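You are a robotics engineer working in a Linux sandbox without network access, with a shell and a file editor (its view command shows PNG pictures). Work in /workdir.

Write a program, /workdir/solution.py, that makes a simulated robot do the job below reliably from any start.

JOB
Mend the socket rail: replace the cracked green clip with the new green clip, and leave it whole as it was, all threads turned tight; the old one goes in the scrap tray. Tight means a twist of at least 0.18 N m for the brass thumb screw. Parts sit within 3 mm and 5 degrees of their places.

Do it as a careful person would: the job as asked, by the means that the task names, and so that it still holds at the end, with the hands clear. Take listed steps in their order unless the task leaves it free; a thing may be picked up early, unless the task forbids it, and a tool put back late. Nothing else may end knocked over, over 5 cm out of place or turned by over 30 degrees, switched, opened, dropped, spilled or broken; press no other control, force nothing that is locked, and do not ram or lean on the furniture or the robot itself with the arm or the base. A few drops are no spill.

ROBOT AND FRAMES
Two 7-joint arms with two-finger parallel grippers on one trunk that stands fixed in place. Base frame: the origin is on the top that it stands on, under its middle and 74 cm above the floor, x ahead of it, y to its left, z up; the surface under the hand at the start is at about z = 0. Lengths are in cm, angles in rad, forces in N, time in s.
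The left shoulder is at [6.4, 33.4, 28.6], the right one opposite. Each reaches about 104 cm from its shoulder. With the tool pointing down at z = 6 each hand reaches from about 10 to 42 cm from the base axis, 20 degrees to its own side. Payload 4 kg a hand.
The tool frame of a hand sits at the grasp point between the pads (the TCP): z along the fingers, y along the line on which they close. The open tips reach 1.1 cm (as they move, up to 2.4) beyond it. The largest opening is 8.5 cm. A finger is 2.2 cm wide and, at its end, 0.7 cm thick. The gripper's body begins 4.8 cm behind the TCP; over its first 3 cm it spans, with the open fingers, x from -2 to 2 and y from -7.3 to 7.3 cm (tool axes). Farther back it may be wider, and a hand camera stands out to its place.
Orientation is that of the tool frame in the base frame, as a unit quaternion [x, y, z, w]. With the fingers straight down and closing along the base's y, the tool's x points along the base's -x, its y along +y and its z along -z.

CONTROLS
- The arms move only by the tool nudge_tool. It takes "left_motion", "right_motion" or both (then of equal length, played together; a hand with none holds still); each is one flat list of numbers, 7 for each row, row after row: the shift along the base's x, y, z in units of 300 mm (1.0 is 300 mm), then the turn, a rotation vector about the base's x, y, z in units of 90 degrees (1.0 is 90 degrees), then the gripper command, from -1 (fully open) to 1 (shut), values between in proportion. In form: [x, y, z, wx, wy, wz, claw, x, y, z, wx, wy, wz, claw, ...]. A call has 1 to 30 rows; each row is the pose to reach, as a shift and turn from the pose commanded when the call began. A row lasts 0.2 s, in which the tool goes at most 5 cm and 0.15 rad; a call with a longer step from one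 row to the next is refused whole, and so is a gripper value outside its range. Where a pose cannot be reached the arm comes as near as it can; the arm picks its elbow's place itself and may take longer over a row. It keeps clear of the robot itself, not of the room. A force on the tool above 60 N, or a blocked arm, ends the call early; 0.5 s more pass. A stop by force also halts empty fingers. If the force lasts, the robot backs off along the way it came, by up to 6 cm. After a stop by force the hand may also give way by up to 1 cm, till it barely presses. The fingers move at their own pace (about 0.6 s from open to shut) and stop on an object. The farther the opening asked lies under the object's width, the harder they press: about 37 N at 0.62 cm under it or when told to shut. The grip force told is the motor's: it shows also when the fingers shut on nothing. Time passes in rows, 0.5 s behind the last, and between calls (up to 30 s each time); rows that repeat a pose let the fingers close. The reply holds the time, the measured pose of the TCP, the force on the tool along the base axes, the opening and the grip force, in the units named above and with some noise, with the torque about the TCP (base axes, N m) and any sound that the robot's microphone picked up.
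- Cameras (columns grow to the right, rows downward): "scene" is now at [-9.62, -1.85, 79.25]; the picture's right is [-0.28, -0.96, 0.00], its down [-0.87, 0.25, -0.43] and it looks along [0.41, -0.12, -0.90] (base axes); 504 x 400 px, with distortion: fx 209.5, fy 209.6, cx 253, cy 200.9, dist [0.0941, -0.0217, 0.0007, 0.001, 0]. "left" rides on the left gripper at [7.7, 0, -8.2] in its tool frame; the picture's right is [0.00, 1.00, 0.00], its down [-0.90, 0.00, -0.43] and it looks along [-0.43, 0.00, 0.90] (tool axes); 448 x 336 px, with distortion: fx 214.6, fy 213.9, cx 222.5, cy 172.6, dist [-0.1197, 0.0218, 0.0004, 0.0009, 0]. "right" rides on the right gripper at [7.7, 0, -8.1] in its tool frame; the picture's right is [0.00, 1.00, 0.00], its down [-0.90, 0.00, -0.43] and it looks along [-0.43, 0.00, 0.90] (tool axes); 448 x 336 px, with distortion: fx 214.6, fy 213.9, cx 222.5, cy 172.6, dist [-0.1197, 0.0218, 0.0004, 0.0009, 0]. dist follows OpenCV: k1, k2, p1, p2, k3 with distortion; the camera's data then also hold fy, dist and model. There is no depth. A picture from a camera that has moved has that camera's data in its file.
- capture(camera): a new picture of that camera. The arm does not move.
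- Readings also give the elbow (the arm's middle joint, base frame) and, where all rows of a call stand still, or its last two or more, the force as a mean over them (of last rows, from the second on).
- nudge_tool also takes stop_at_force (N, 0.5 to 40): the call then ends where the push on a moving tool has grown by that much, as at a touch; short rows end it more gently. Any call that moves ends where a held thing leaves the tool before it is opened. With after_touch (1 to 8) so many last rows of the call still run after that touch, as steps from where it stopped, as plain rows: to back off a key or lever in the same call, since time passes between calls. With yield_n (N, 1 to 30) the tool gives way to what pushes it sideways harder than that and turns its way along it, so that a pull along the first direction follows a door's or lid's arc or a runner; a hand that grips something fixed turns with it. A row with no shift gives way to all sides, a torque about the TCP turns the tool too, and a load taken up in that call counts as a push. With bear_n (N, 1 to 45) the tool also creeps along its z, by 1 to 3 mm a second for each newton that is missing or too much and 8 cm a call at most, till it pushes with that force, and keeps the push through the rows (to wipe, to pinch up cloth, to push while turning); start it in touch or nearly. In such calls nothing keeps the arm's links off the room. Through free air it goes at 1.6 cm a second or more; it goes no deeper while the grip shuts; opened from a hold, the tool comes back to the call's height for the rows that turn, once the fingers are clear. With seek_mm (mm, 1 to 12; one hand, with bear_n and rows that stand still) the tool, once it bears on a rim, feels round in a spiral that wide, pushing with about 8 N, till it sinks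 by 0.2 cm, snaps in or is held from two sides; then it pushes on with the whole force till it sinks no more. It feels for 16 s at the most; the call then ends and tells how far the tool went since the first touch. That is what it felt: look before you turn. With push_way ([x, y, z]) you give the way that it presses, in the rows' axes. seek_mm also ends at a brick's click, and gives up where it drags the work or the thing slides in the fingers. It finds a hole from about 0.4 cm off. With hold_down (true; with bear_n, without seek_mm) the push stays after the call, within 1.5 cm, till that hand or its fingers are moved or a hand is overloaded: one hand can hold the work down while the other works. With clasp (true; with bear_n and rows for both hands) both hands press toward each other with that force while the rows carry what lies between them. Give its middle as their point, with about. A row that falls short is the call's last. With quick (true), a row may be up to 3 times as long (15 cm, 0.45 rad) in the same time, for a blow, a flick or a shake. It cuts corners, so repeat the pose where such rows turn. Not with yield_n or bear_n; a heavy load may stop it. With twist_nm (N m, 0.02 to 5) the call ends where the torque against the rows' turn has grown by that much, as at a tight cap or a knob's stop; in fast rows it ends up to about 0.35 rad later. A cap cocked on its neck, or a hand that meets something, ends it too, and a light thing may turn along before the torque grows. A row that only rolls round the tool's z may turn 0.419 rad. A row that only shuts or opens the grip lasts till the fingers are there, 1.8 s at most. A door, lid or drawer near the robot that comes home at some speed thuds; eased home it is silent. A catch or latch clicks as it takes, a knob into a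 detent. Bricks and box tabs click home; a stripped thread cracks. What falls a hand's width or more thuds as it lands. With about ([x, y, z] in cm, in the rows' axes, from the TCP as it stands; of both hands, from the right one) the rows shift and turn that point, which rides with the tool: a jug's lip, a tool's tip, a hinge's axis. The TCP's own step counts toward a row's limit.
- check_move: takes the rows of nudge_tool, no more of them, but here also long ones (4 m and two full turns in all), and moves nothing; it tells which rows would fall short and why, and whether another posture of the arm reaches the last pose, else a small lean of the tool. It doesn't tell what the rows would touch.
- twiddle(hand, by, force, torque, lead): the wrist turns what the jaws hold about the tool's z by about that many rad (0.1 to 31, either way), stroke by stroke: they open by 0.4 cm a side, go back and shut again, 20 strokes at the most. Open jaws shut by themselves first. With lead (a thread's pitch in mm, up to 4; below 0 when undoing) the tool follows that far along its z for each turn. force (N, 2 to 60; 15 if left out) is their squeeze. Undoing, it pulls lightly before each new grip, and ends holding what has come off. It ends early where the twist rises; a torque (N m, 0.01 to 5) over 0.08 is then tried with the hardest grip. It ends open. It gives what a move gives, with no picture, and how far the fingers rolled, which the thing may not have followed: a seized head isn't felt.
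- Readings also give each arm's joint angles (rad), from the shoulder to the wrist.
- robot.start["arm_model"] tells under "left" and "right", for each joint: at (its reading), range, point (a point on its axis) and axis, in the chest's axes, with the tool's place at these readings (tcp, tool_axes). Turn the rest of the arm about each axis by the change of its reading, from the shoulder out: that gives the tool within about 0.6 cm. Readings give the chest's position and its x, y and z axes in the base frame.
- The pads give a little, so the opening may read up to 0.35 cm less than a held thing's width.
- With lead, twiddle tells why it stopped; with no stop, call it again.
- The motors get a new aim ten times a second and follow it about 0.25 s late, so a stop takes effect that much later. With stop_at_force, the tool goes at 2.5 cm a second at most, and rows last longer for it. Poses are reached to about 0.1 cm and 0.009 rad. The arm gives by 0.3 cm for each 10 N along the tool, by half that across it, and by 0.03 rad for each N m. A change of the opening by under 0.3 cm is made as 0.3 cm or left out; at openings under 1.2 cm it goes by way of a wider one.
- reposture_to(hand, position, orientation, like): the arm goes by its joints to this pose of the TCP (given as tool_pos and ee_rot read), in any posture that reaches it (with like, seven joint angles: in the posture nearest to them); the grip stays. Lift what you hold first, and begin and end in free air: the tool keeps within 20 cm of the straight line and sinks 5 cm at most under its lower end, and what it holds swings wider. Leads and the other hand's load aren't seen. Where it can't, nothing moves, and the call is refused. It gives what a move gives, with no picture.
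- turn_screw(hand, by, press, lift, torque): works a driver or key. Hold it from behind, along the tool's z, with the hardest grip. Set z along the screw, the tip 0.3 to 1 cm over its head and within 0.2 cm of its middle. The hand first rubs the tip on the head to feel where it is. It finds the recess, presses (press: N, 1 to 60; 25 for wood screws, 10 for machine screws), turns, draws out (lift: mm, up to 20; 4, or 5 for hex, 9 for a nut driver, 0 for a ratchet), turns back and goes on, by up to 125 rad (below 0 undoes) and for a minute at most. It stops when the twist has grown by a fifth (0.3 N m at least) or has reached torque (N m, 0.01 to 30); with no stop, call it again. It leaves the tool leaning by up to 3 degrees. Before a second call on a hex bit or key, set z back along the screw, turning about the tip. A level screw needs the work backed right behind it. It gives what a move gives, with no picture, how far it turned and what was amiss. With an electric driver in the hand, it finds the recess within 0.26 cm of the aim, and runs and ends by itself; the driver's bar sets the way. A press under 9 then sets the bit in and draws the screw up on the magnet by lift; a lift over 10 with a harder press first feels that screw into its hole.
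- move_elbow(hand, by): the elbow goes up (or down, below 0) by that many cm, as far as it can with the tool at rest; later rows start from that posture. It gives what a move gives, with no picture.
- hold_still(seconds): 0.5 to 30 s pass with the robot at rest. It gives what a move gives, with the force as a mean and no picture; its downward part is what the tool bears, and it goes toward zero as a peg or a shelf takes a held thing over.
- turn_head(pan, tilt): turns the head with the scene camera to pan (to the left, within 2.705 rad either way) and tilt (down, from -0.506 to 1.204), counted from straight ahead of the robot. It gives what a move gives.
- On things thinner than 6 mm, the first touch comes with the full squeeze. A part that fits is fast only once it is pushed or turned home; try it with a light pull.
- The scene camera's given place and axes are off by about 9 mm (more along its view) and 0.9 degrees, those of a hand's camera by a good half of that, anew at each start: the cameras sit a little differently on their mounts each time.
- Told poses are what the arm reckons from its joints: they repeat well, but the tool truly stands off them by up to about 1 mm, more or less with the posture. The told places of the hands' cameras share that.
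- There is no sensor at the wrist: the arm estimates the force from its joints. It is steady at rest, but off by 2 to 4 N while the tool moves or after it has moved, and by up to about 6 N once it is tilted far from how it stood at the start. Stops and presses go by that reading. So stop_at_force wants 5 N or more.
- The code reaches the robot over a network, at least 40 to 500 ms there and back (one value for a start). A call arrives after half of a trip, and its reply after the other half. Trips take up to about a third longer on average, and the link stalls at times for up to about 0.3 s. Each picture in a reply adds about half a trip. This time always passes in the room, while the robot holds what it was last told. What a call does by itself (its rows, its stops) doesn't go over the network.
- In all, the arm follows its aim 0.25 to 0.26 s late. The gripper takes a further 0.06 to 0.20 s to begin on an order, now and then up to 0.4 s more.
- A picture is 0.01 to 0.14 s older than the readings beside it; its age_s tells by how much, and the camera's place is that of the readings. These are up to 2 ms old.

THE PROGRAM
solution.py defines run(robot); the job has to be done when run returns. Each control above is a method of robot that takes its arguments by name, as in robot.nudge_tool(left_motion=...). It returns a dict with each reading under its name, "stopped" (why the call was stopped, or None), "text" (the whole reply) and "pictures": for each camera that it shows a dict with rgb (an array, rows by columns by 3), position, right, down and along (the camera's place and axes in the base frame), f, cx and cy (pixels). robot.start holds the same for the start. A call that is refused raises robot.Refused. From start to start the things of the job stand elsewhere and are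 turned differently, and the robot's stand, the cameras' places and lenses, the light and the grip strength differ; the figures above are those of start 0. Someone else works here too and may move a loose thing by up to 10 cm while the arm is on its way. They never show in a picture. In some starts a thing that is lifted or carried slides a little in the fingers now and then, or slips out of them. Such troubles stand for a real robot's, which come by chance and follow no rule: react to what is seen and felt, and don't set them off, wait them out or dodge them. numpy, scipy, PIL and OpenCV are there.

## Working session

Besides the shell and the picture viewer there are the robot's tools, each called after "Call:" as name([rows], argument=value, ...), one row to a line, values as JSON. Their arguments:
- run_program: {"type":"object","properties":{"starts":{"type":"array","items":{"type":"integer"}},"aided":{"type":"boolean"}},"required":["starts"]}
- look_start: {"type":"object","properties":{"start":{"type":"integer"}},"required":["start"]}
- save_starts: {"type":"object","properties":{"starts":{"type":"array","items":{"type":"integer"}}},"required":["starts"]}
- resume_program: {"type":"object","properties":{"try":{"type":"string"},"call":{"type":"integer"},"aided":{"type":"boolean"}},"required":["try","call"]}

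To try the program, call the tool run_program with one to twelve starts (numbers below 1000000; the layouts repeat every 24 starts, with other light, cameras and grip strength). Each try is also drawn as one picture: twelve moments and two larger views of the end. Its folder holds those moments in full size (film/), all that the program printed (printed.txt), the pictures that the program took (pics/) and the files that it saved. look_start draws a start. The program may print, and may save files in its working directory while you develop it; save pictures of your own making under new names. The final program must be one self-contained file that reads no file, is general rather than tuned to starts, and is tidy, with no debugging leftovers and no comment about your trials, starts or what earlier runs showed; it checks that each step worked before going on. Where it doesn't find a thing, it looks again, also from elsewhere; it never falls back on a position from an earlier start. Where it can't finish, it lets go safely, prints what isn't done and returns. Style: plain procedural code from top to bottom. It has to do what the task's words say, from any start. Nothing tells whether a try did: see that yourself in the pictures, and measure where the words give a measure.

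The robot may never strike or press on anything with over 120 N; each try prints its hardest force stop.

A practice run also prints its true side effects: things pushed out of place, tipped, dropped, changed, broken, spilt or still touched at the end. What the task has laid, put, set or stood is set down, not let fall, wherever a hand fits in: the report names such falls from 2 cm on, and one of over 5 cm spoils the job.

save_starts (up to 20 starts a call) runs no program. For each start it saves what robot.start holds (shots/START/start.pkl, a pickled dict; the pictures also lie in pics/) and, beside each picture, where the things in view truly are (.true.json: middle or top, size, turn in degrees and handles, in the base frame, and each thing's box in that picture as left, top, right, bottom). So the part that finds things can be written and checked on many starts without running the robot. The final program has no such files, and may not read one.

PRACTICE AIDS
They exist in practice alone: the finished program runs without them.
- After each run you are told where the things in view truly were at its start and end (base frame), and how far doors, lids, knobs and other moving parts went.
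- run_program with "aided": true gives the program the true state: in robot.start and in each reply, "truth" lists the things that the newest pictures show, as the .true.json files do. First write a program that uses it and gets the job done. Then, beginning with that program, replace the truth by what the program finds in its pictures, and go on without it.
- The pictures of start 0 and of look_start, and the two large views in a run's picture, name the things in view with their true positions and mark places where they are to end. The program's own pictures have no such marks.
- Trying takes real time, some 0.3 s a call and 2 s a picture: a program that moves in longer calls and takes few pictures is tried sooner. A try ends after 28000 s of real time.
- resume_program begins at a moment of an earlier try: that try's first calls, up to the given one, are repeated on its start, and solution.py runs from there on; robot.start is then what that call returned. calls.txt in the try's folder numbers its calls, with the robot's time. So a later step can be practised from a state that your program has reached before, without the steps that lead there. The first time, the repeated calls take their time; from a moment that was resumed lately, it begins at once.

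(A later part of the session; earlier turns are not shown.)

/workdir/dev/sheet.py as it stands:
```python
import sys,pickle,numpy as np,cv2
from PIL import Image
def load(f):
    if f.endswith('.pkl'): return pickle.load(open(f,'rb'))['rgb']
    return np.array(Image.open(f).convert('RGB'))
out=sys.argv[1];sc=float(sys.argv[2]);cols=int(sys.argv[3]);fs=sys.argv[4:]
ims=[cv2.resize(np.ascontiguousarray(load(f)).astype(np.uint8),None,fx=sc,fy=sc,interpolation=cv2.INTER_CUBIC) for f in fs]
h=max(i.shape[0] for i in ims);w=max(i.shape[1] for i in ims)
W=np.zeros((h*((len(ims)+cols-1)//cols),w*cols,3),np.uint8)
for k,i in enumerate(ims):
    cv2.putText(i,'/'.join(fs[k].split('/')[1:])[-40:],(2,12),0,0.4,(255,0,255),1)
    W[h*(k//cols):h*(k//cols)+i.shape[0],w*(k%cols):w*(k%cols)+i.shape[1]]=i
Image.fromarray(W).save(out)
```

View /workdir/start0/pics/000_scene.png

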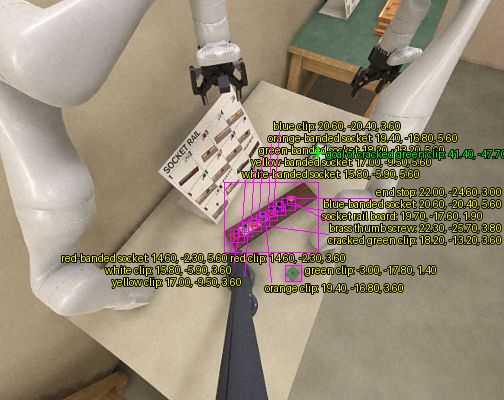

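```bash
cd /workdir; ls pics runs/004_start15 runs/005_start9 runs/006_start9 runs/007_start9 runs/008_start9; cat dev/e4.py; cat dev/e5.py
```

```text
pics:
a.png
b.png
c.png
sheet0.png
sheet1.png
top0.png
top1.png

runs/004_start15:
calls.txt
card0.pkl
card1.pkl
card2.pkl
card3.pkl
clip0.pkl
end0.pkl
end1.pkl
end2.pkl
film
film.png
pics
printed.txt
side0.pkl
side1.pkl
side2.pkl
side3.pkl
side4.pkl
solution.py

runs/005_start9:
calls.txt
film
film.png
pics
printed.txt
s0.pkl
s1.pkl
s2.pkl
solution.py
t0.pkl
t1.pkl
t2.pkl
t3.pkl
t4.pkl
t5.pkl

runs/006_start9:
calls.txt
down0.pkl
down1.pkl
down2.pkl
drag.pkl
film
film.png
grip0.pkl
grip1.pkl
grip2.pkl
left0.pkl
left1.pkl
left2.pkl
off0.pkl
off1.pkl
off2.pkl
pics
printed.txt
pull0.pkl
pull1.pkl
pull2.pkl
pull3.pkl
pull4.pkl
pull5.pkl
rail0.pkl
rail1.pkl
rail2.pkl
rel.pkl
rel2.pkl
sock.pkl
solution.py
tip.pkl
up0.pkl
up1.pkl
up2.pkl

runs/007_start9:
cal0.pkl
cal1.pkl
cal2.pkl
cal3.pkl
cal4.pkl
calh0.pkl
calls.txt
film
film.png
in0.pkl
in1.pkl
in2.pkl
in3.pkl
in4.pkl
in5.pkl
lift.pkl
low.pkl
pics
pole0.3.pkl
pole0.6.pkl
pole0.pkl
printed.txt
solution.py
tw0.pkl
tw1.pkl
un0.pkl
un1.pkl
un2.pkl
un3.pkl
un4.pkl
un5.pkl
un6.pkl
w0.pkl
w2.2.pkl
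w3.4.pkl
w3.6.pkl
w4.6.pkl
w6.5.pkl

runs/008_start9:
calls.txt
film
film.png
pics
printed.txt
solution.py
tw.pkl
tw0.12.pkl
tw0.18.pkl
tw0.25.pkl
tw0.35.pkl
tw0.5.pkl
tw0.8.pkl
def run(robot):
    T=things(robot.start);c,a,u,v=frame(T);print(c,a)
    L=Arm(robot,'left');R=Arm(robot,'right')
    def see(n,names):
        L.say(n);r=L.shot(n);tell(r,c,u,v,names+['board']);return things(r)
    R.go(R.p+Z*10)
    p,Q=look_pose(np.array([35.,-28,45]),[-3,0,35],[0,0,1]);print(p,ik('right',p,Q))
    repo(R,[32,-30,38],down(np.radians(-150)));repo(R,[32,-30,38],down(np.radians(-36)));R.shot('pole0')
    for k in (0.3,0.6):
        repo(R,[32,-30,38],down(np.radians(-36))@Rot.from_euler('y',-k).as_matrix());R.shot(f'pole{k}')
    S=c+u*8.5;az=np.arctan2(S[1]-33,S[0]-6)
    L.go(S+Z*25)
    for k,y in enumerate([2.6,1.3,0,-1.3,-2.6]):
        if k==0: repo(L,S+Z*20,down(az+y));L.shot('calh0')
        L.go(S+Z*10.5,down(az+y),astep=0.4 if k else .14);print(L.last['left_joint angles']);L.say('cal');L.shot(f'cal{k}')
    for w in (6.5,4.6,3.4,2.2,0,3.6):
        L.go(w=w,hold=1);L.say('w');L.shot(f'w{w}')
    z=6.9
    L.go(S+Z*z,step=2)
    def roll(ang,dz,astep=0.4,**kw):
        n=int(np.ceil(abs(ang)/astep));rows=[]
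        for k in range(1,n+1):rows+=[0,0,dz*k/n/30,0,0,ang*k/n/(np.pi/2),L.g]
        try: L.last=robot.nudge_tool(left_motion=rows,**kw)
        except robot.Refused as e: print(e);return roll(ang,0,astep,**kw)
        L.p=L.p+Z*dz;L.R=Rot.from_euler('z',ang).as_matrix()@L.R
        if L.last['stopped']:L.sync()
    for k in range(7):
        L.go(w=2.2);L.say('g')
        if k==0:
            for j in range(5):
                roll(0.04,0);L.say('brk')
            roll(5,0.08)
        else: roll(5.2,0.083)
        see(f'un{k}',['screw'])
        if k<6:L.go(w=3.6);roll(-5.2,0)
    L.go(L.p+Z*0.4,hold=2);see('lift',['screw'])
    L.go(L.p-Z*0.45,step=.2,hold=2);see('low',['screw'])
    for k in range(6):
        roll(-5.2,-0.083,twist_nm=0.15);see(f'in{k}',['screw'])
        L.go(w=3.6);roll(5.2,0);L.go(w=2.2)
    for k in range(3):
        L.last=robot.twiddle(hand='left',by=6.3,lead=1.0,torque=0.25);L.sync();see(f'tw{k}',['screw'])
        if L.last['stopped']:break
import time
def run(robot):
    t0=time.time();print(time.ctime())
    T=things(robot.start);c,a,u,v=frame(T);print(c,a)
    L=Arm(robot,'left');R=Arm(robot,'right')
    def see(n,names):
        L.say(n);print(L.last['left_joint angles']);r=L.shot(n);tell(r,c,u,v,names+['board']);return things(r)
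    def J(n):print(n,L.last['t'],L.last['left_joint angles'],np.round(ik('left',L.p,L.R),2),extra(L.last))
    R.go(R.p+Z*6)
    S=c+u*8.5;az=np.arctan2(S[1]-33,S[0]-6);er=np.array([np.cos(az),np.sin(az),0]);et=np.cross(Z,er)
    L.go(S+Z*22);J('go')
    repo(L,S+Z*20,down(az));print({k:v for k,v in L.last.items() if k not in('text','truth')})
    L.go(R=down(az+1.5));J('slow roll');L.go(R=down(az-1.5));J('slow roll back')
    L.last=robot.move_elbow(hand='left',by=30);J('elbow')
    repo(L,S+Z*20,down(az))
    L.go(L.p+et*20);J('tang');L.go(L.p+er*15);J('rad');L.go(S+Z*20);J('back')
    L.go(L.p+et*10,step=0.7);J('tang slow');L.go(L.p-et*10,step=0.7);J('tang slow back');L.go(hold=10);J('hold')
    r=L.check(L.p-er*20-Z*10,L.R);print(r)
    repo(L,S+Z*12,down(az));L.go(S+Z*6.8,w=3.8,step=2);J('down')
    L.last=robot.twiddle(hand='left',by=-1.0,lead=-1.0,force=30);L.sync();see('tw',['screw'])
    for tq in (0.12,0.18,0.25,0.35,0.5,0.8):
        L.last=robot.twiddle(hand='left',by=1.5 if tq<0.15 else 0.6,lead=1.0,torque=tq);L.sync();see(f'tw{tq}',['screw'])
    print(time.ctime(),time.time()-t0)
```

View /workdir/pics/top0.png

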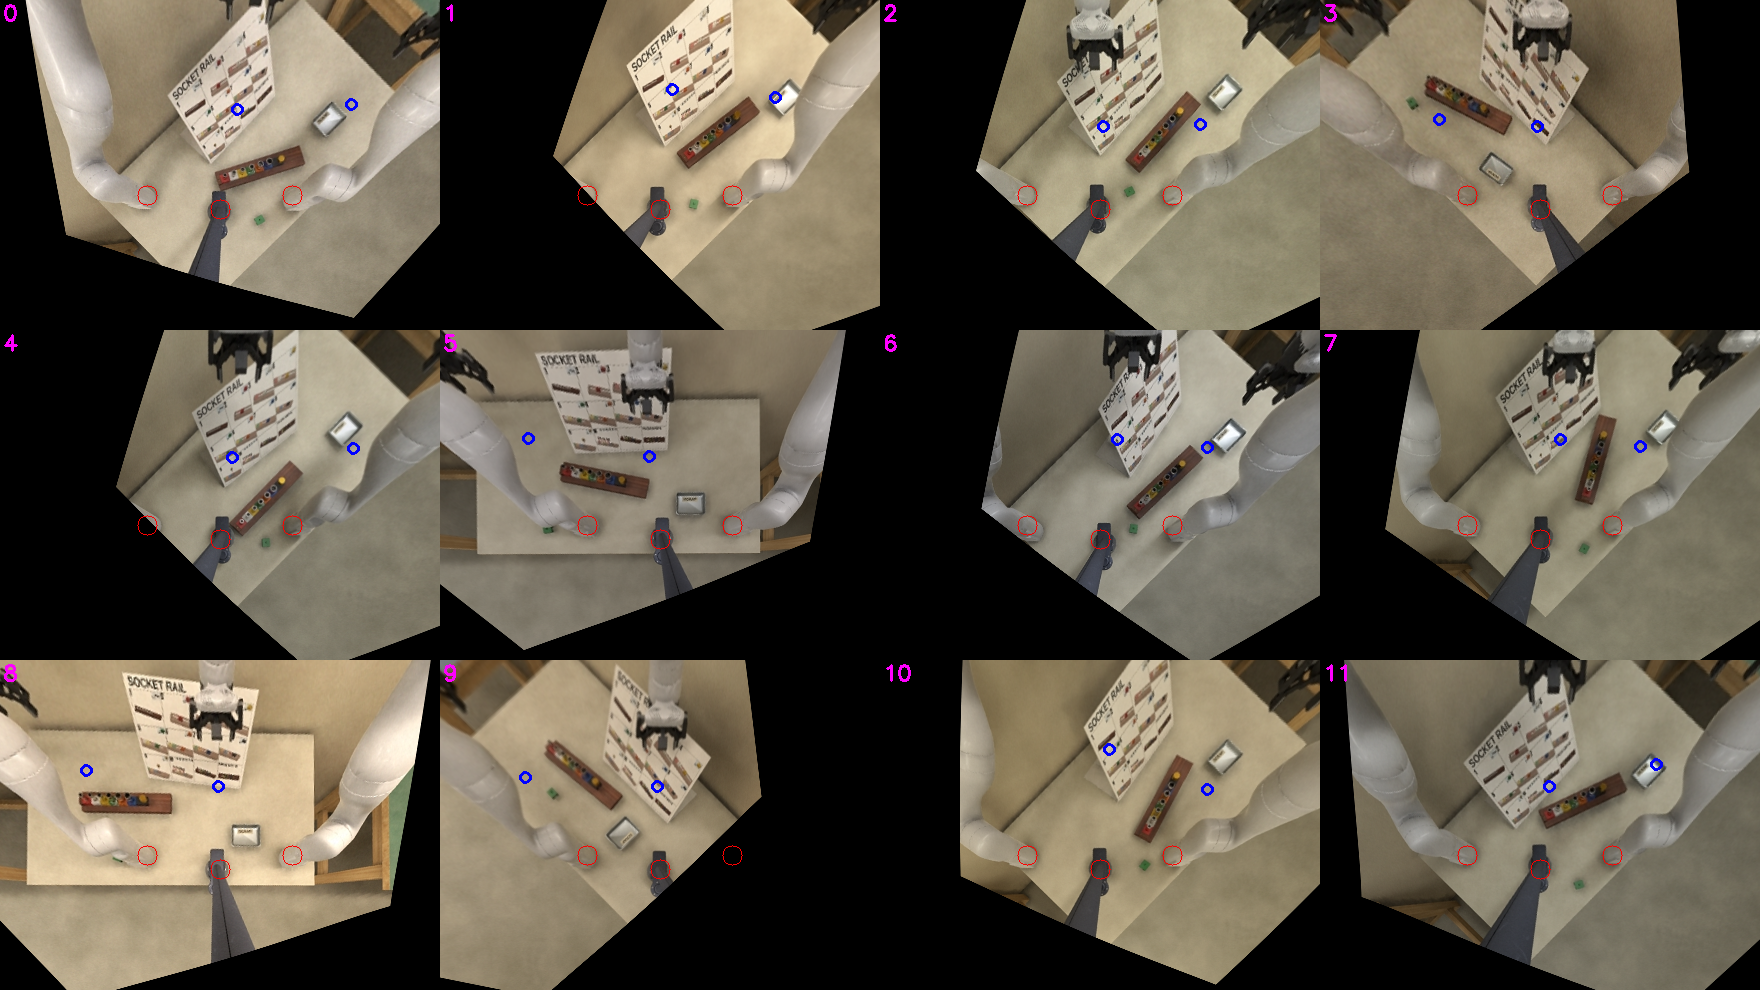

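View /workdir/pics/top1.png

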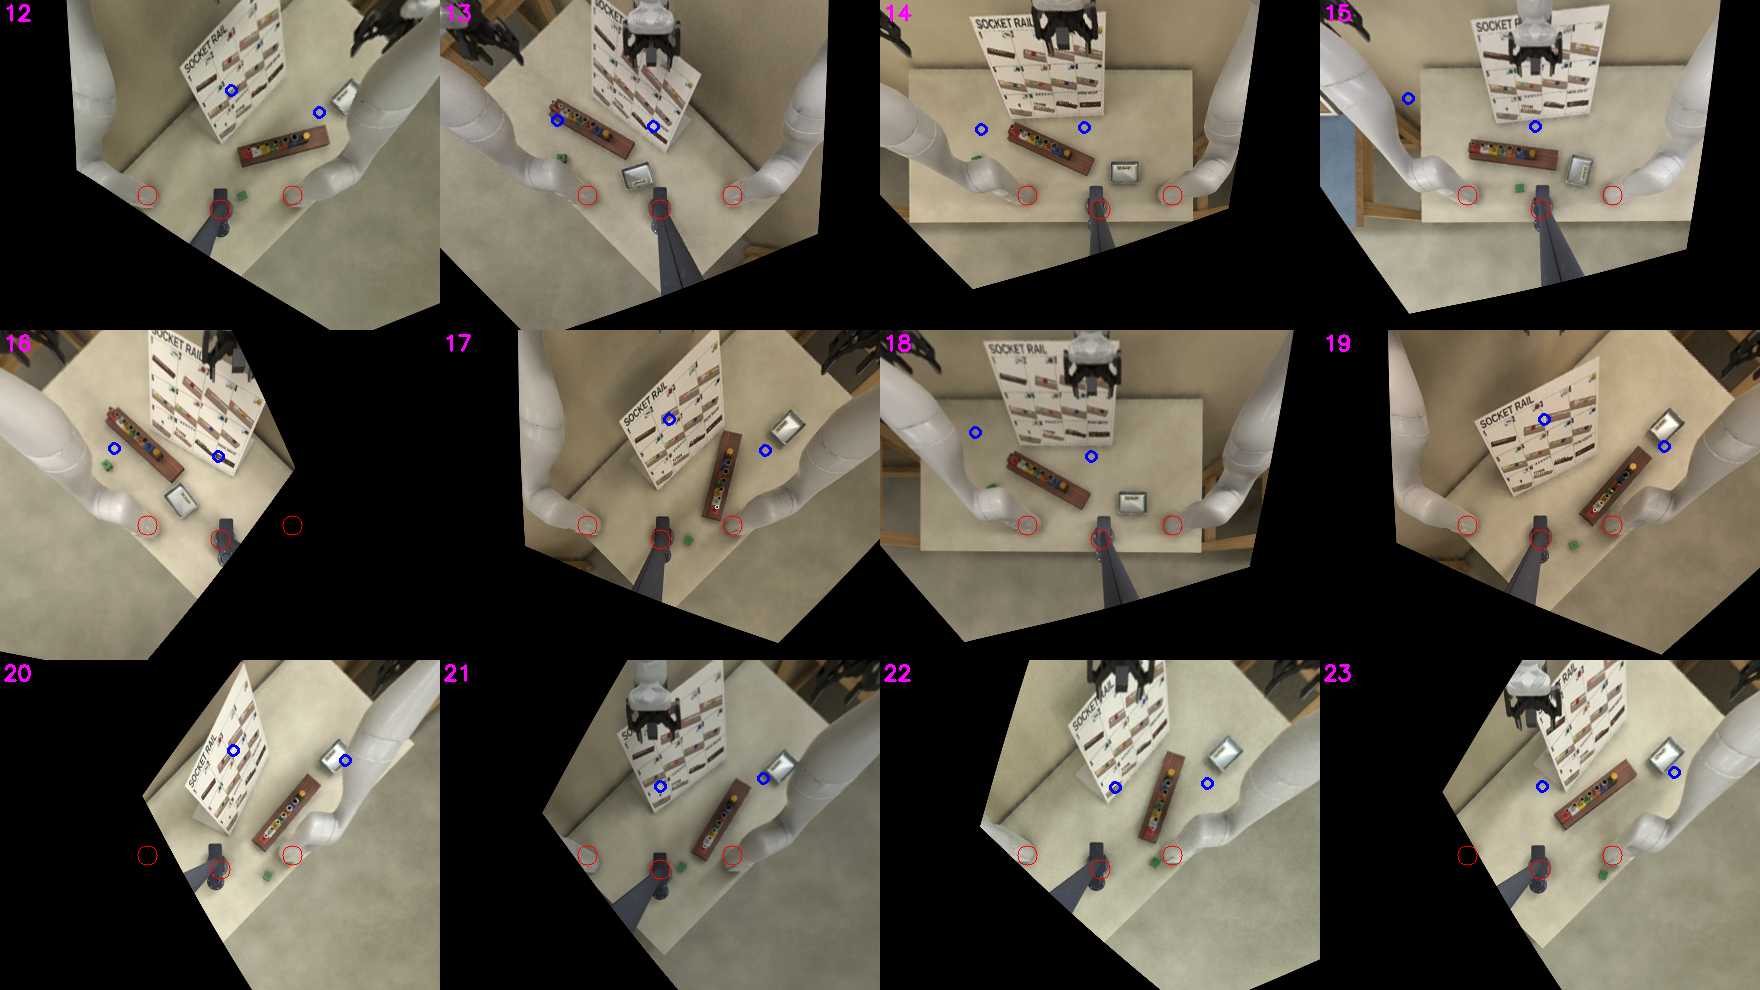

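```bash
cd /workdir; python dev/sheet.py pics/a.png 2 2 runs/004_start15/card[0-3].pkl; python dev/sheet.py pics/b.png 1.4 3 runs/006_start9/{drag,rel2,grip0,off0,up0,left0,rail0,rail1,tip}.pkl
```

```text
(no output)
```

View /workdir/pics/a.png

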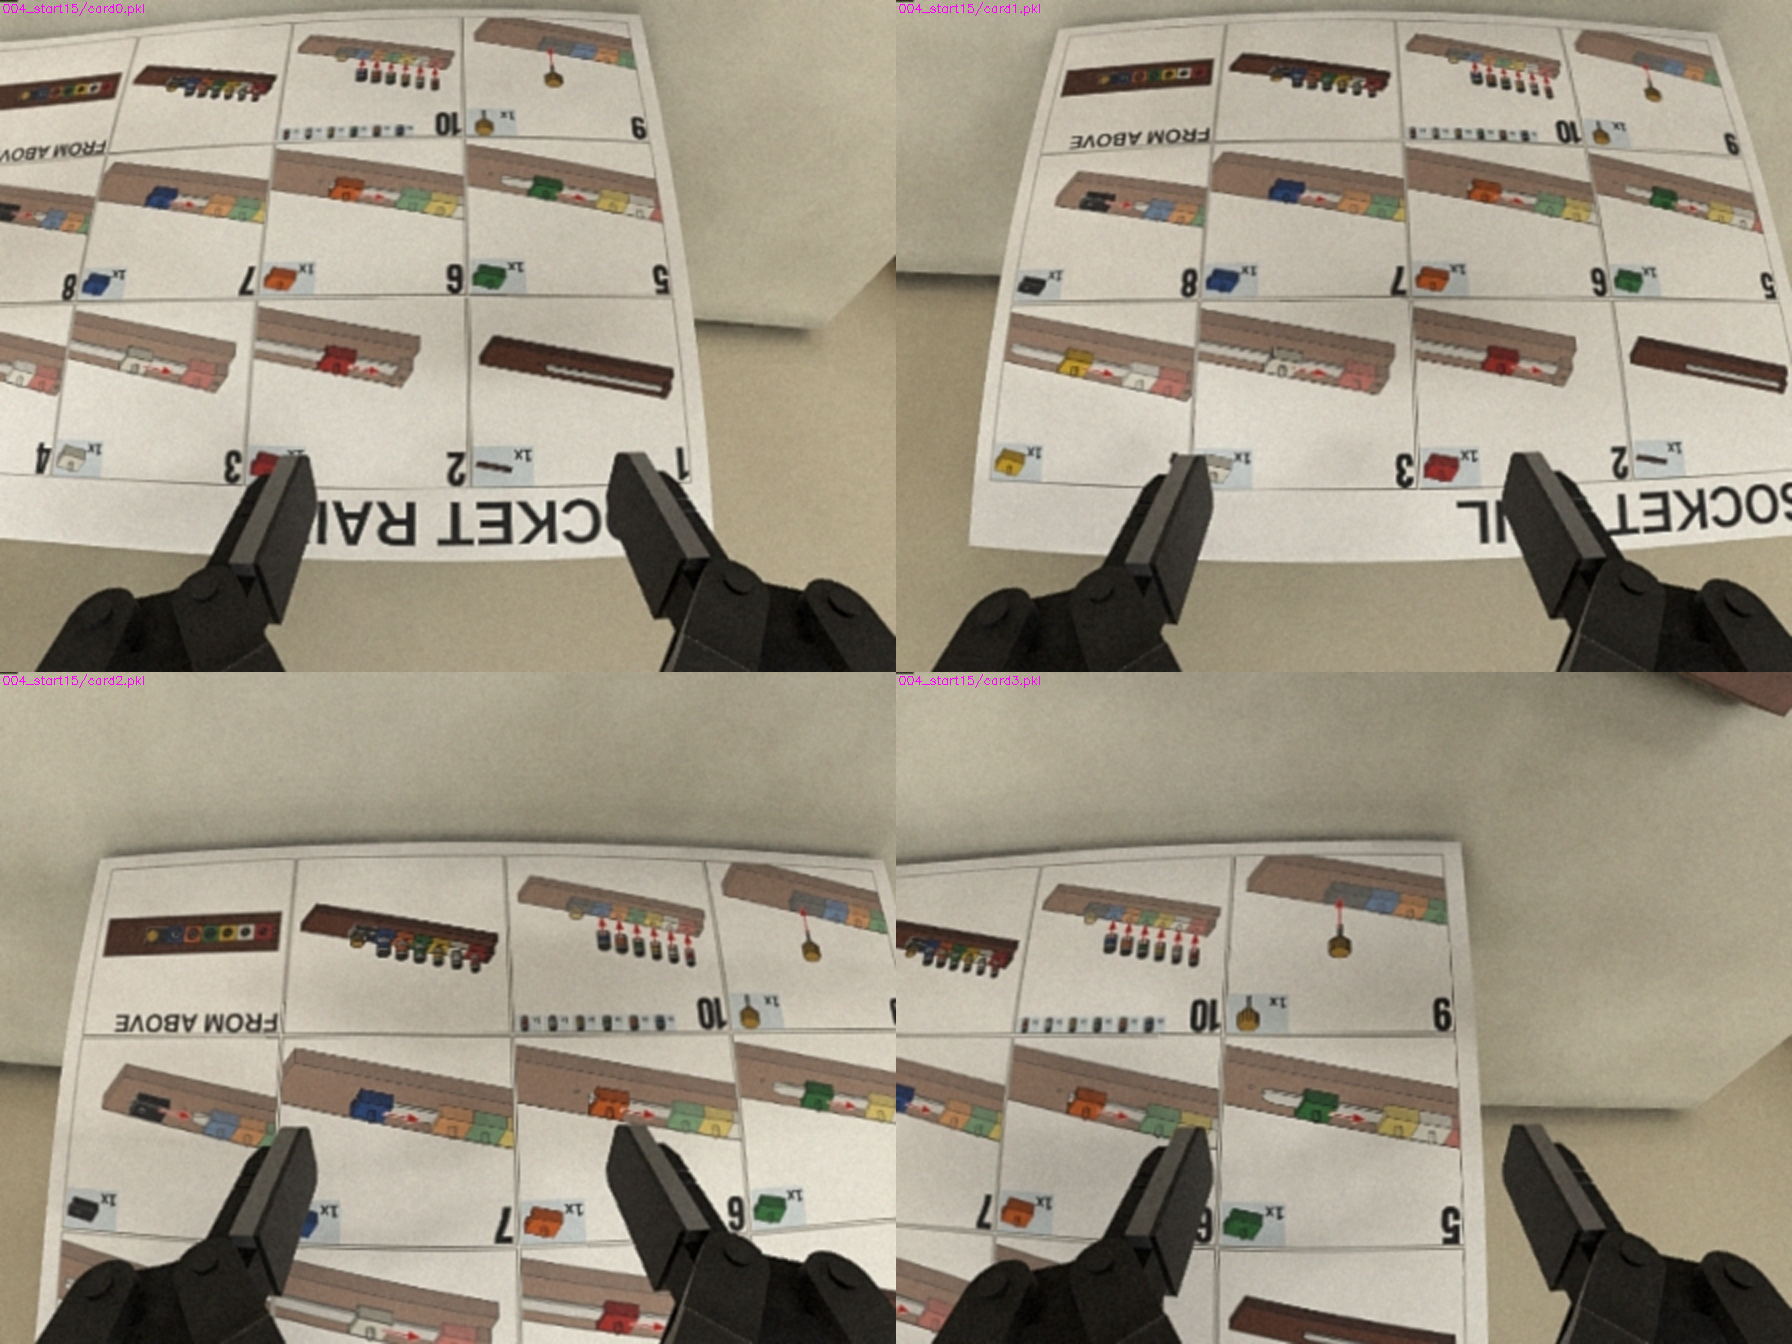

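View /workdir/pics/b.png

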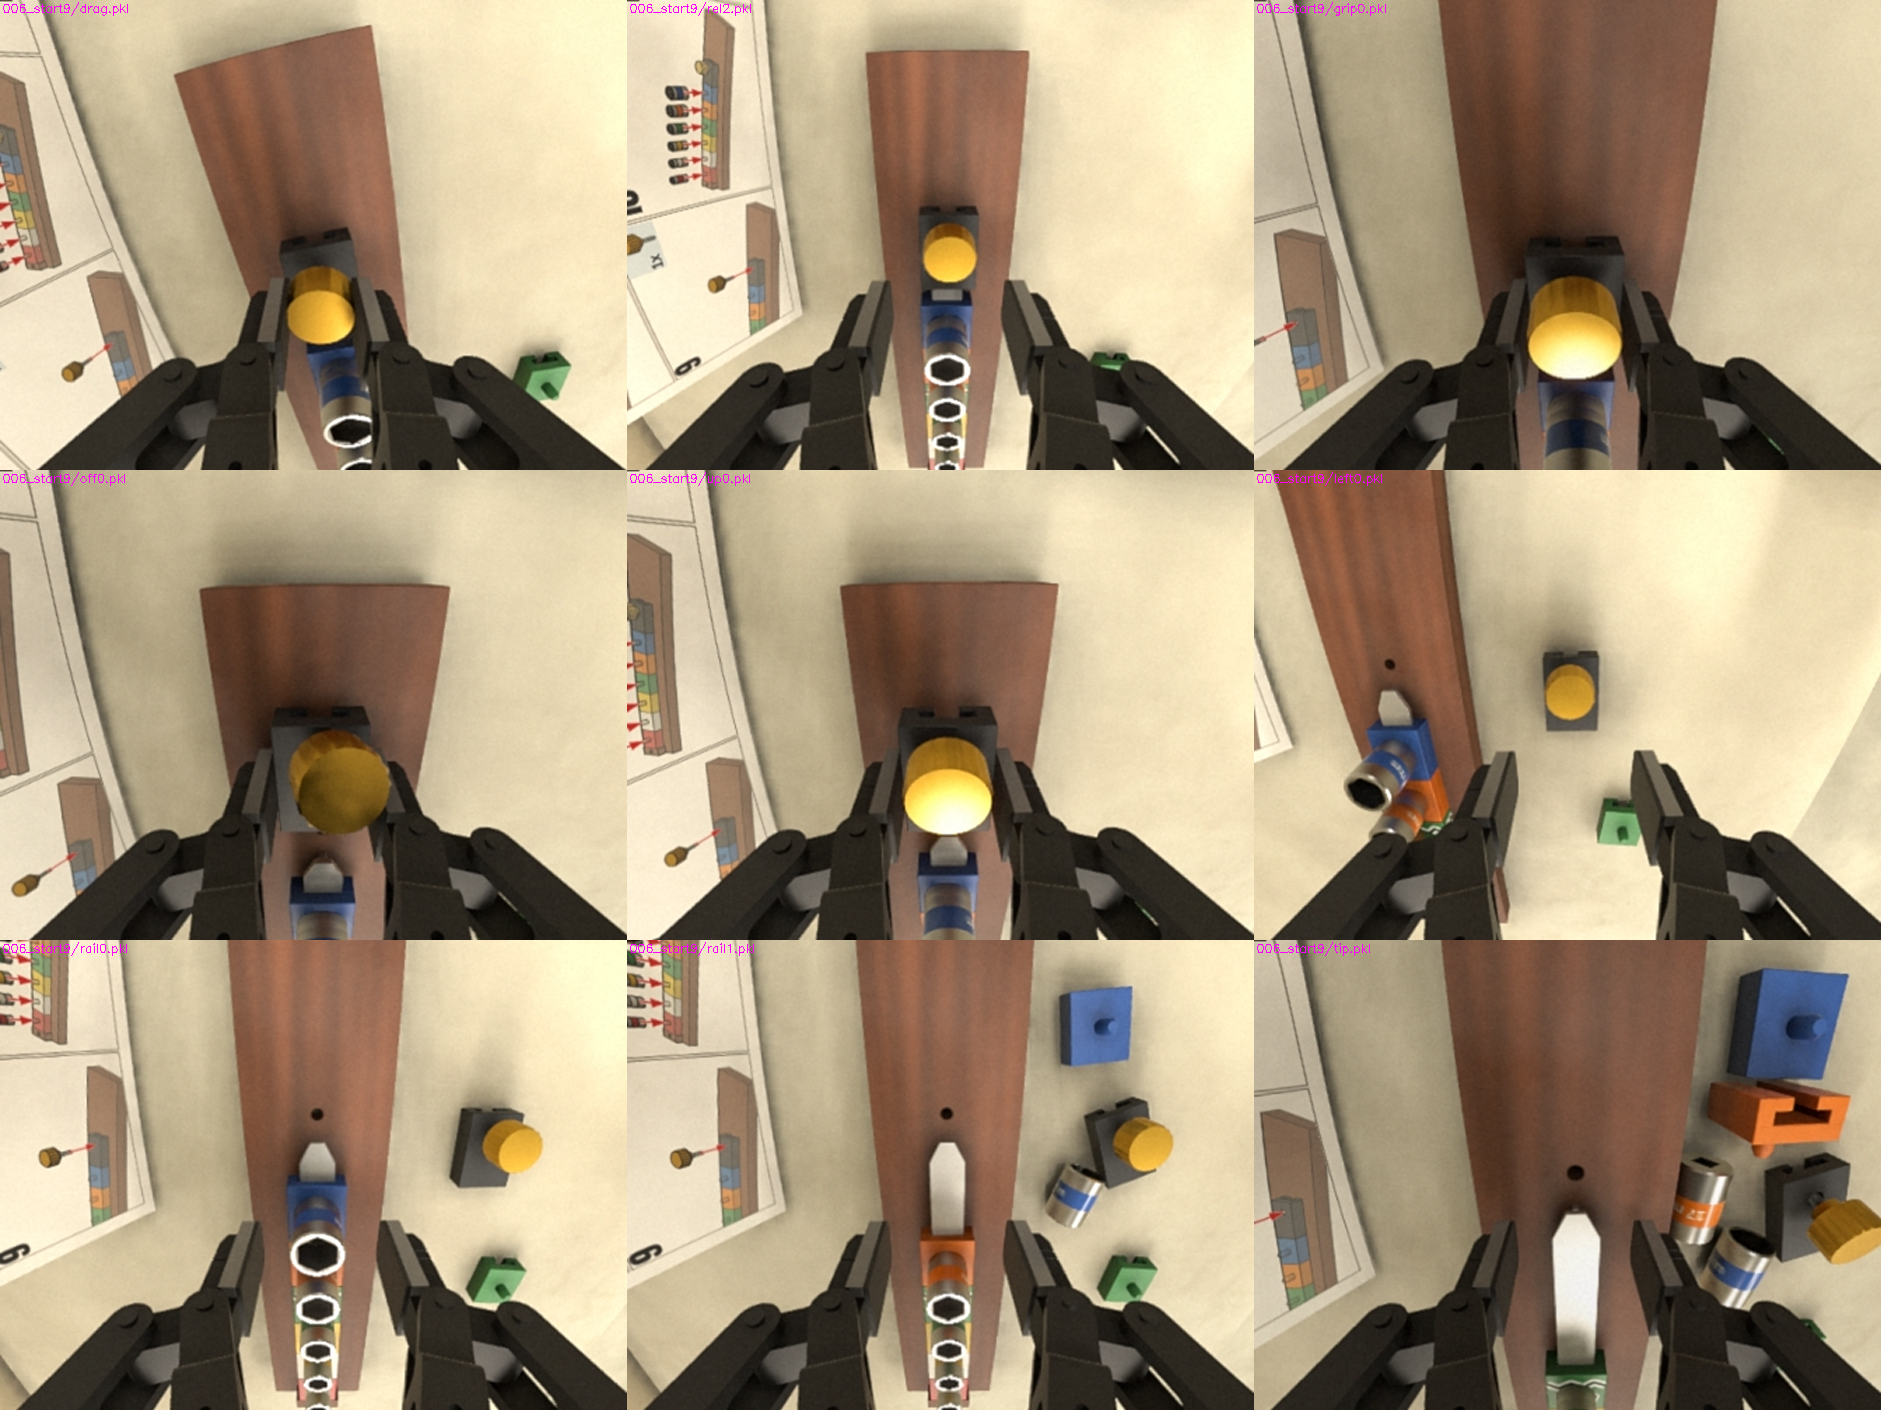

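```bash
cd /workdir; cat > dev/t1.py <<'E'
import pickle,numpy as np,cv2
from PIL import Image
rows=[]
for s in (0,8,18,21):
    p=pickle.load(open(f'shots/{s}/start.pkl','rb'))['pictures']['scene']
    L=np.log(cv2.GaussianBlur(p['rgb'].astype(np.float32),(0,0),0.7)+6)
    F=np.dstack([L[...,0]-L[...,1],L[...,1]-L[...,2],L.mean(2)])
    ref=np.median(F[F[...,2]>np.median(F[...,2])],0);F-=ref;print(s,ref)
    g=lambda x,k:np.repeat(np.clip(128+x*k,0,255).astype(np.uint8)[...,None],3,2)
    rows.append(np.hstack([p['rgb'],g(F[...,0],600),g(F[...,1],600)]))
Image.fromarray(np.vstack(rows)).save('pics/a.png')
E
python dev/t1.py; python - <<'E'
import pickle,numpy as np,json
for s in range(24):
    d=pickle.load(open(f'/workdir/shots/{s}/start.pkl','rb'))
    print(s,d['left_tool_pos'],d['right_tool_pos'],d['head pan, tilt'],d['chest position'])
print(d['arm_model'].keys(), d['arm_model']['left'])
E
```

```text
0 [0.06227994 0.12969375 5.1994104 ]
8 [0.09281635 0.19011974 5.2087364 ]
18 [0.05916476 0.16164017 4.933464  ]
21 [0.0150311 0.1326611 4.827839 ]
0 [45.36, -7.73, 35.36] [47.57, -59.8, 24.41] [-0.281, 1.131] [0.01, -0.0, 28.57]
1 [54.11, -5.86, 32.35] [50.51, -52.52, 26.09] [-0.789, 1.082] [0.02, -0.01, 28.58]
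2 [37.58, -1.69, 26.16] [38.32, -45.64, 31.79] [-0.716, 1.129] [-0.01, -0.01, 28.59]
3 [40.73, 45.56, 34.85] [37.6, 0.93, 30.32] [0.646, 1.049] [0.0, 0.0, 28.57]
4 [37.23, -5.83, 35.33] [41.01, -60.53, 33.94] [-0.759, 1.063] [-0.01, 0.0, 28.58]
5 [45.68, 59.78, 24.65] [37.32, 4.61, 25.92] [0.361, 1.051] [-0.02, 0.0, 28.57]
6 [45.3, -7.94, 30.36] [41.81, -48.92, 26.08] [-0.627, 1.11] [0.01, 0.01, 28.58]
7 [45.09, -9.1, 25.35] [42.16, -45.56, 27.1] [-0.581, 1.19] [-0.0, 0.0, 28.57]
8 [44.73, 60.48, 26.18] [37.6, 0.7, 26.76] [0.293, 1.161] [-0.0, 0.01, 28.56]
9 [41.63, 61.08, 32.9] [37.63, 1.0, 25.81] [0.742, 0.897] [-0.01, -0.01, 28.57]
10 [54.19, -4.21, 32.68] [36.03, -48.92, 35.27] [-0.403, 1.155] [-0.01, -0.0, 28.56]
11 [37.39, -4.25, 34.91] [47.57, -53.04, 31.14] [-0.375, 1.183] [-0.01, 0.01, 28.59]
12 [54.06, -5.26, 31.37] [43.64, -45.07, 26.41] [-0.565, 0.969] [0.03, -0.01, 28.6]
13 [40.35, 46.5, 27.53] [37.56, 2.87, 29.3] [0.358, 1.183] [-0.01, 0.02, 28.58]
14 [36.14, 53.67, 35.28] [36.92, 7.17, 34.87] [0.305, 1.047] [0.02, -0.01, 28.59]
15 [50.32, 59.58, 25.02] [37.57, 2.18, 26.21] [0.227, 1.19] [0.01, 0.01, 28.58]
16 [40.96, 47.98, 34.61] [37.61, 0.85, 33.69] [0.909, 1.007] [0.01, 0.01, 28.59]
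17 [54.15, -4.39, 32.03] [40.36, -47.9, 33.6] [-0.367, 1.134] [0.0, -0.0, 28.57]
18 [48.53, 56.76, 26.69] [37.44, 3.85, 30.35] [0.257, 1.126] [-0.01, -0.02, 28.58]
19 [54.24, -1.82, 30.15] [41.84, -56.64, 29.99] [-0.401, 1.122] [-0.0, -0.02, 28.57]
20 [53.99, -5.96, 31.46] [49.29, -56.91, 26.48] [-1.051, 1.105] [-0.0, -0.01, 28.58]
21 [37.62, -0.18, 27.83] [41.29, -47.24, 34.66] [-0.906, 1.176] [0.01, 0.0, 28.57]
22 [36.89, -7.17, 34.31] [38.91, -49.08, 34.16] [-0.731, 1.112] [-0.0, 0.0, 28.59]
23 [37.59, -0.91, 27.32] [44.0, -61.0, 29.08] [-1.021, 1.098] [0.0, -0.01, 28.57]
dict_keys(['left', 'right']) {'at': [0.85678, 0.39567, 0.0576, 1.46957, -0.02304, 1.27706, 2.34502], 'range': [[-3.05433, 3.05433], [-2.19911, 2.19911], [-3.05433, 3.05433], [0.03491, 2.53073], [-3.05433, 3.05433], [-2.04204, 2.04204], [-3.05433, 3.05433]], 'point': [[6.0, 33.0, -12.83], [6.41, 33.35, 0.0], [12.2, 27.64, 19.42], [17.05, 21.07, 38.81], [30.54, 6.36, 32.76], [37.61, -0.9, 29.69], [37.6, -0.91, 12.95]], 'axis': [[0.0, 0.0, -1.0], [0.7557, 0.6549, 0.0], [0.2525, -0.2913, 0.9227], [0.7197, 0.6939, 0.0222], [0.6689, -0.6846, -0.2896], [0.7152, 0.6989, 0.0001], [0.0, 0.0002, -1.0]], 'slides': [False, False, False, False, False, False, False], 'tcp': [37.6, -0.91, -1.26], 'tool_axes': [[-1.0, 0.0004, 0.0], [0.0004, 1.0, 0.0002], [0.0, 0.0002, -1.0]]}
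```

View /workdir/pics/a.png

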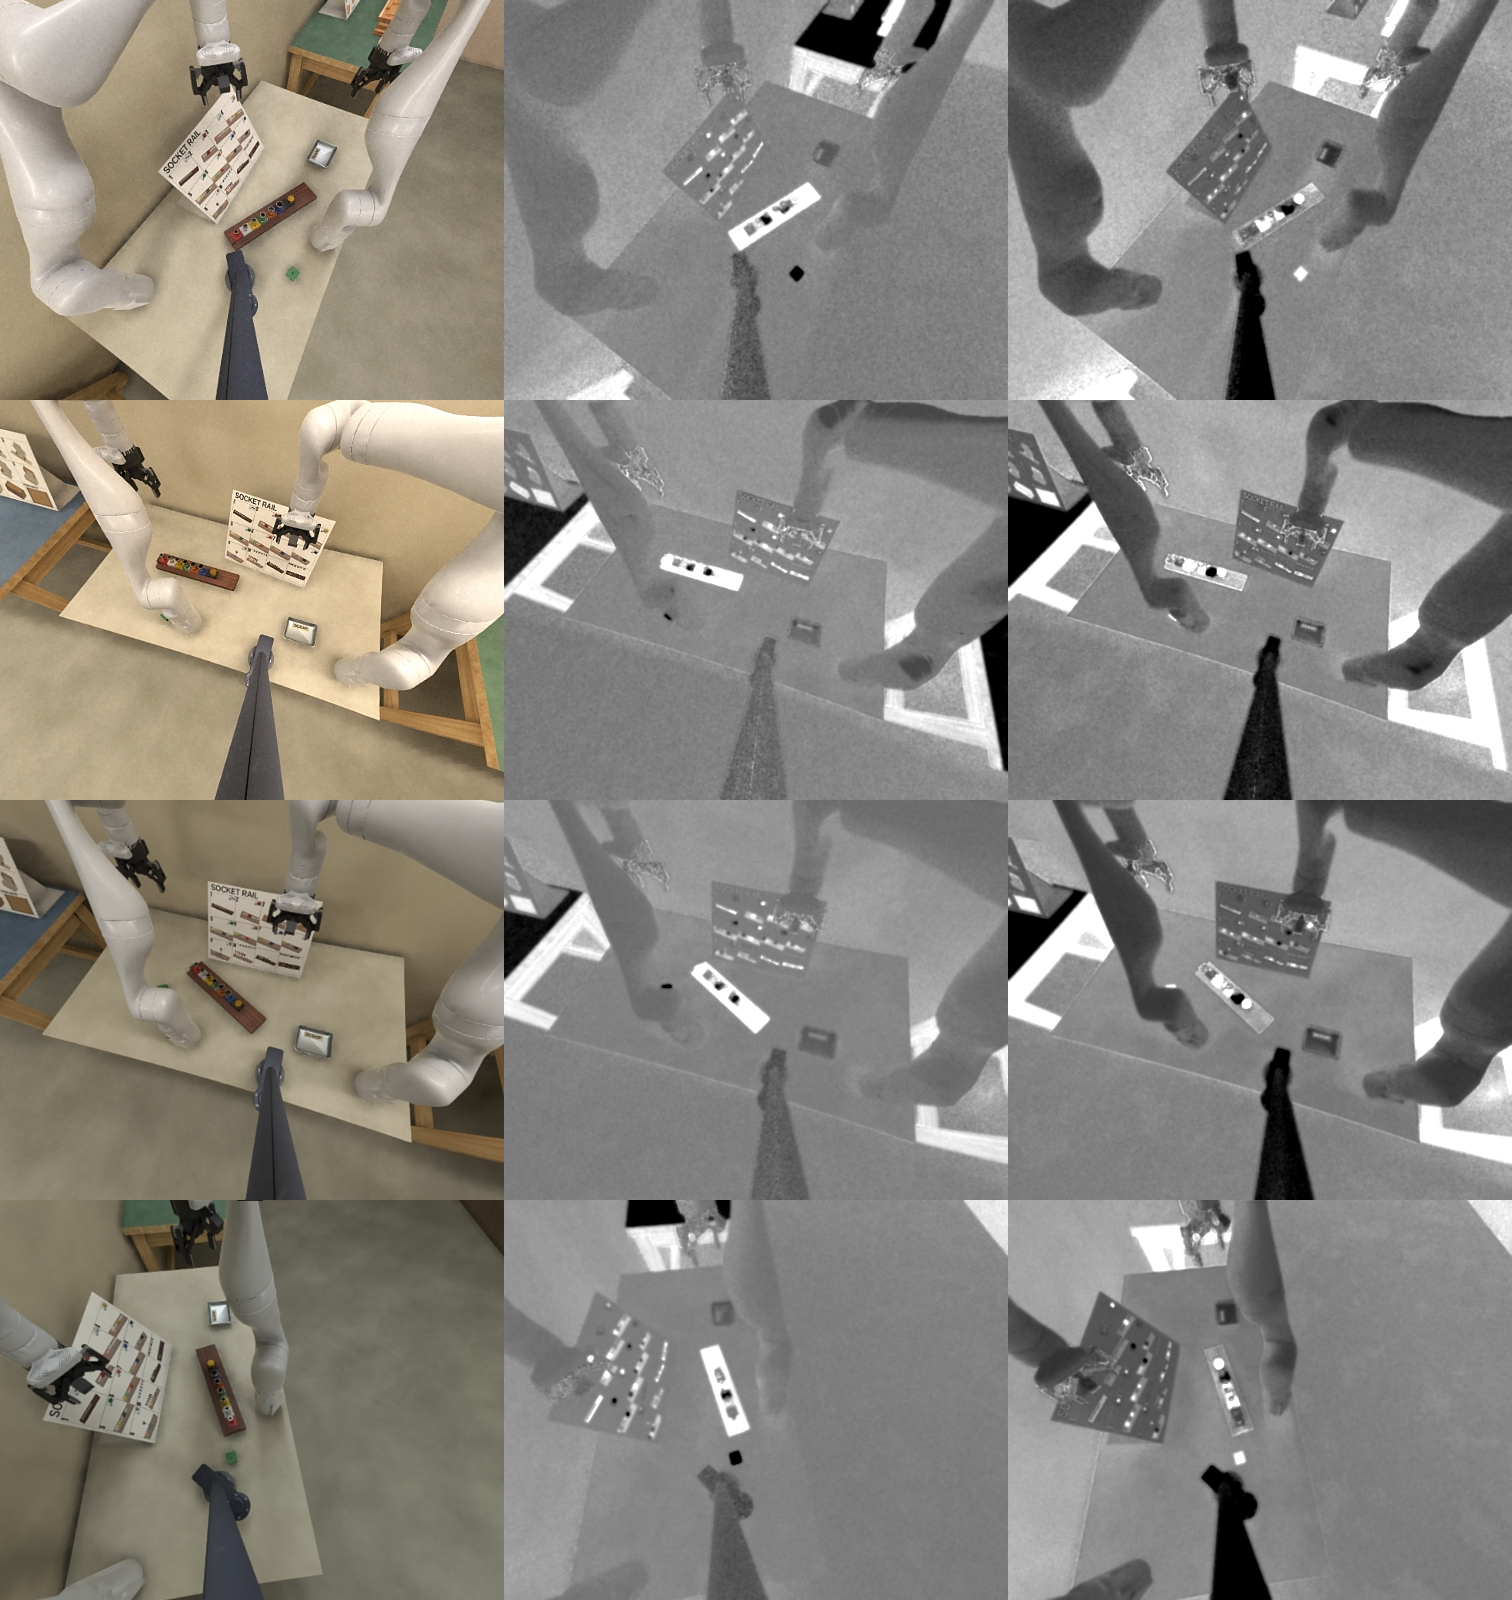

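```bash
cd /workdir; cat > dev/t2.py <<'E'
import pickle,numpy as np,cv2
from PIL import Image
p=pickle.load(open('shots/9/start.pkl','rb'))['pictures']['left']
im=cv2.resize(((p['rgb'][190:]/255.)**.55*255).astype(np.uint8),None,fx=4,fy=4,interpolation=cv2.INTER_CUBIC)
for x in range(0,448,20):cv2.putText(im,str(x),(x*4,12),0,.4,(255,0,0),1);cv2.line(im,(x*4+2,14),(x*4+2,24),(255,0,0))
for y in range(200,336,20):cv2.putText(im,str(y),(0,(y-190)*4+6),0,.4,(255,0,0),1)
th=[cv2.resize(pickle.load(open(f'shots/{s}/start.pkl','rb'))['pictures'][h]['rgb'][160:],None,fx=.5,fy=.5,interpolation=cv2.INTER_AREA) for s in range(24) for h in('left','right')]
Image.fromarray(np.vstack([im]+[np.hstack(th[i*8:i*8+8]) for i in range(6)])).save('pics/a.png')
E
python dev/t2.py
```

```text
(no output)
```

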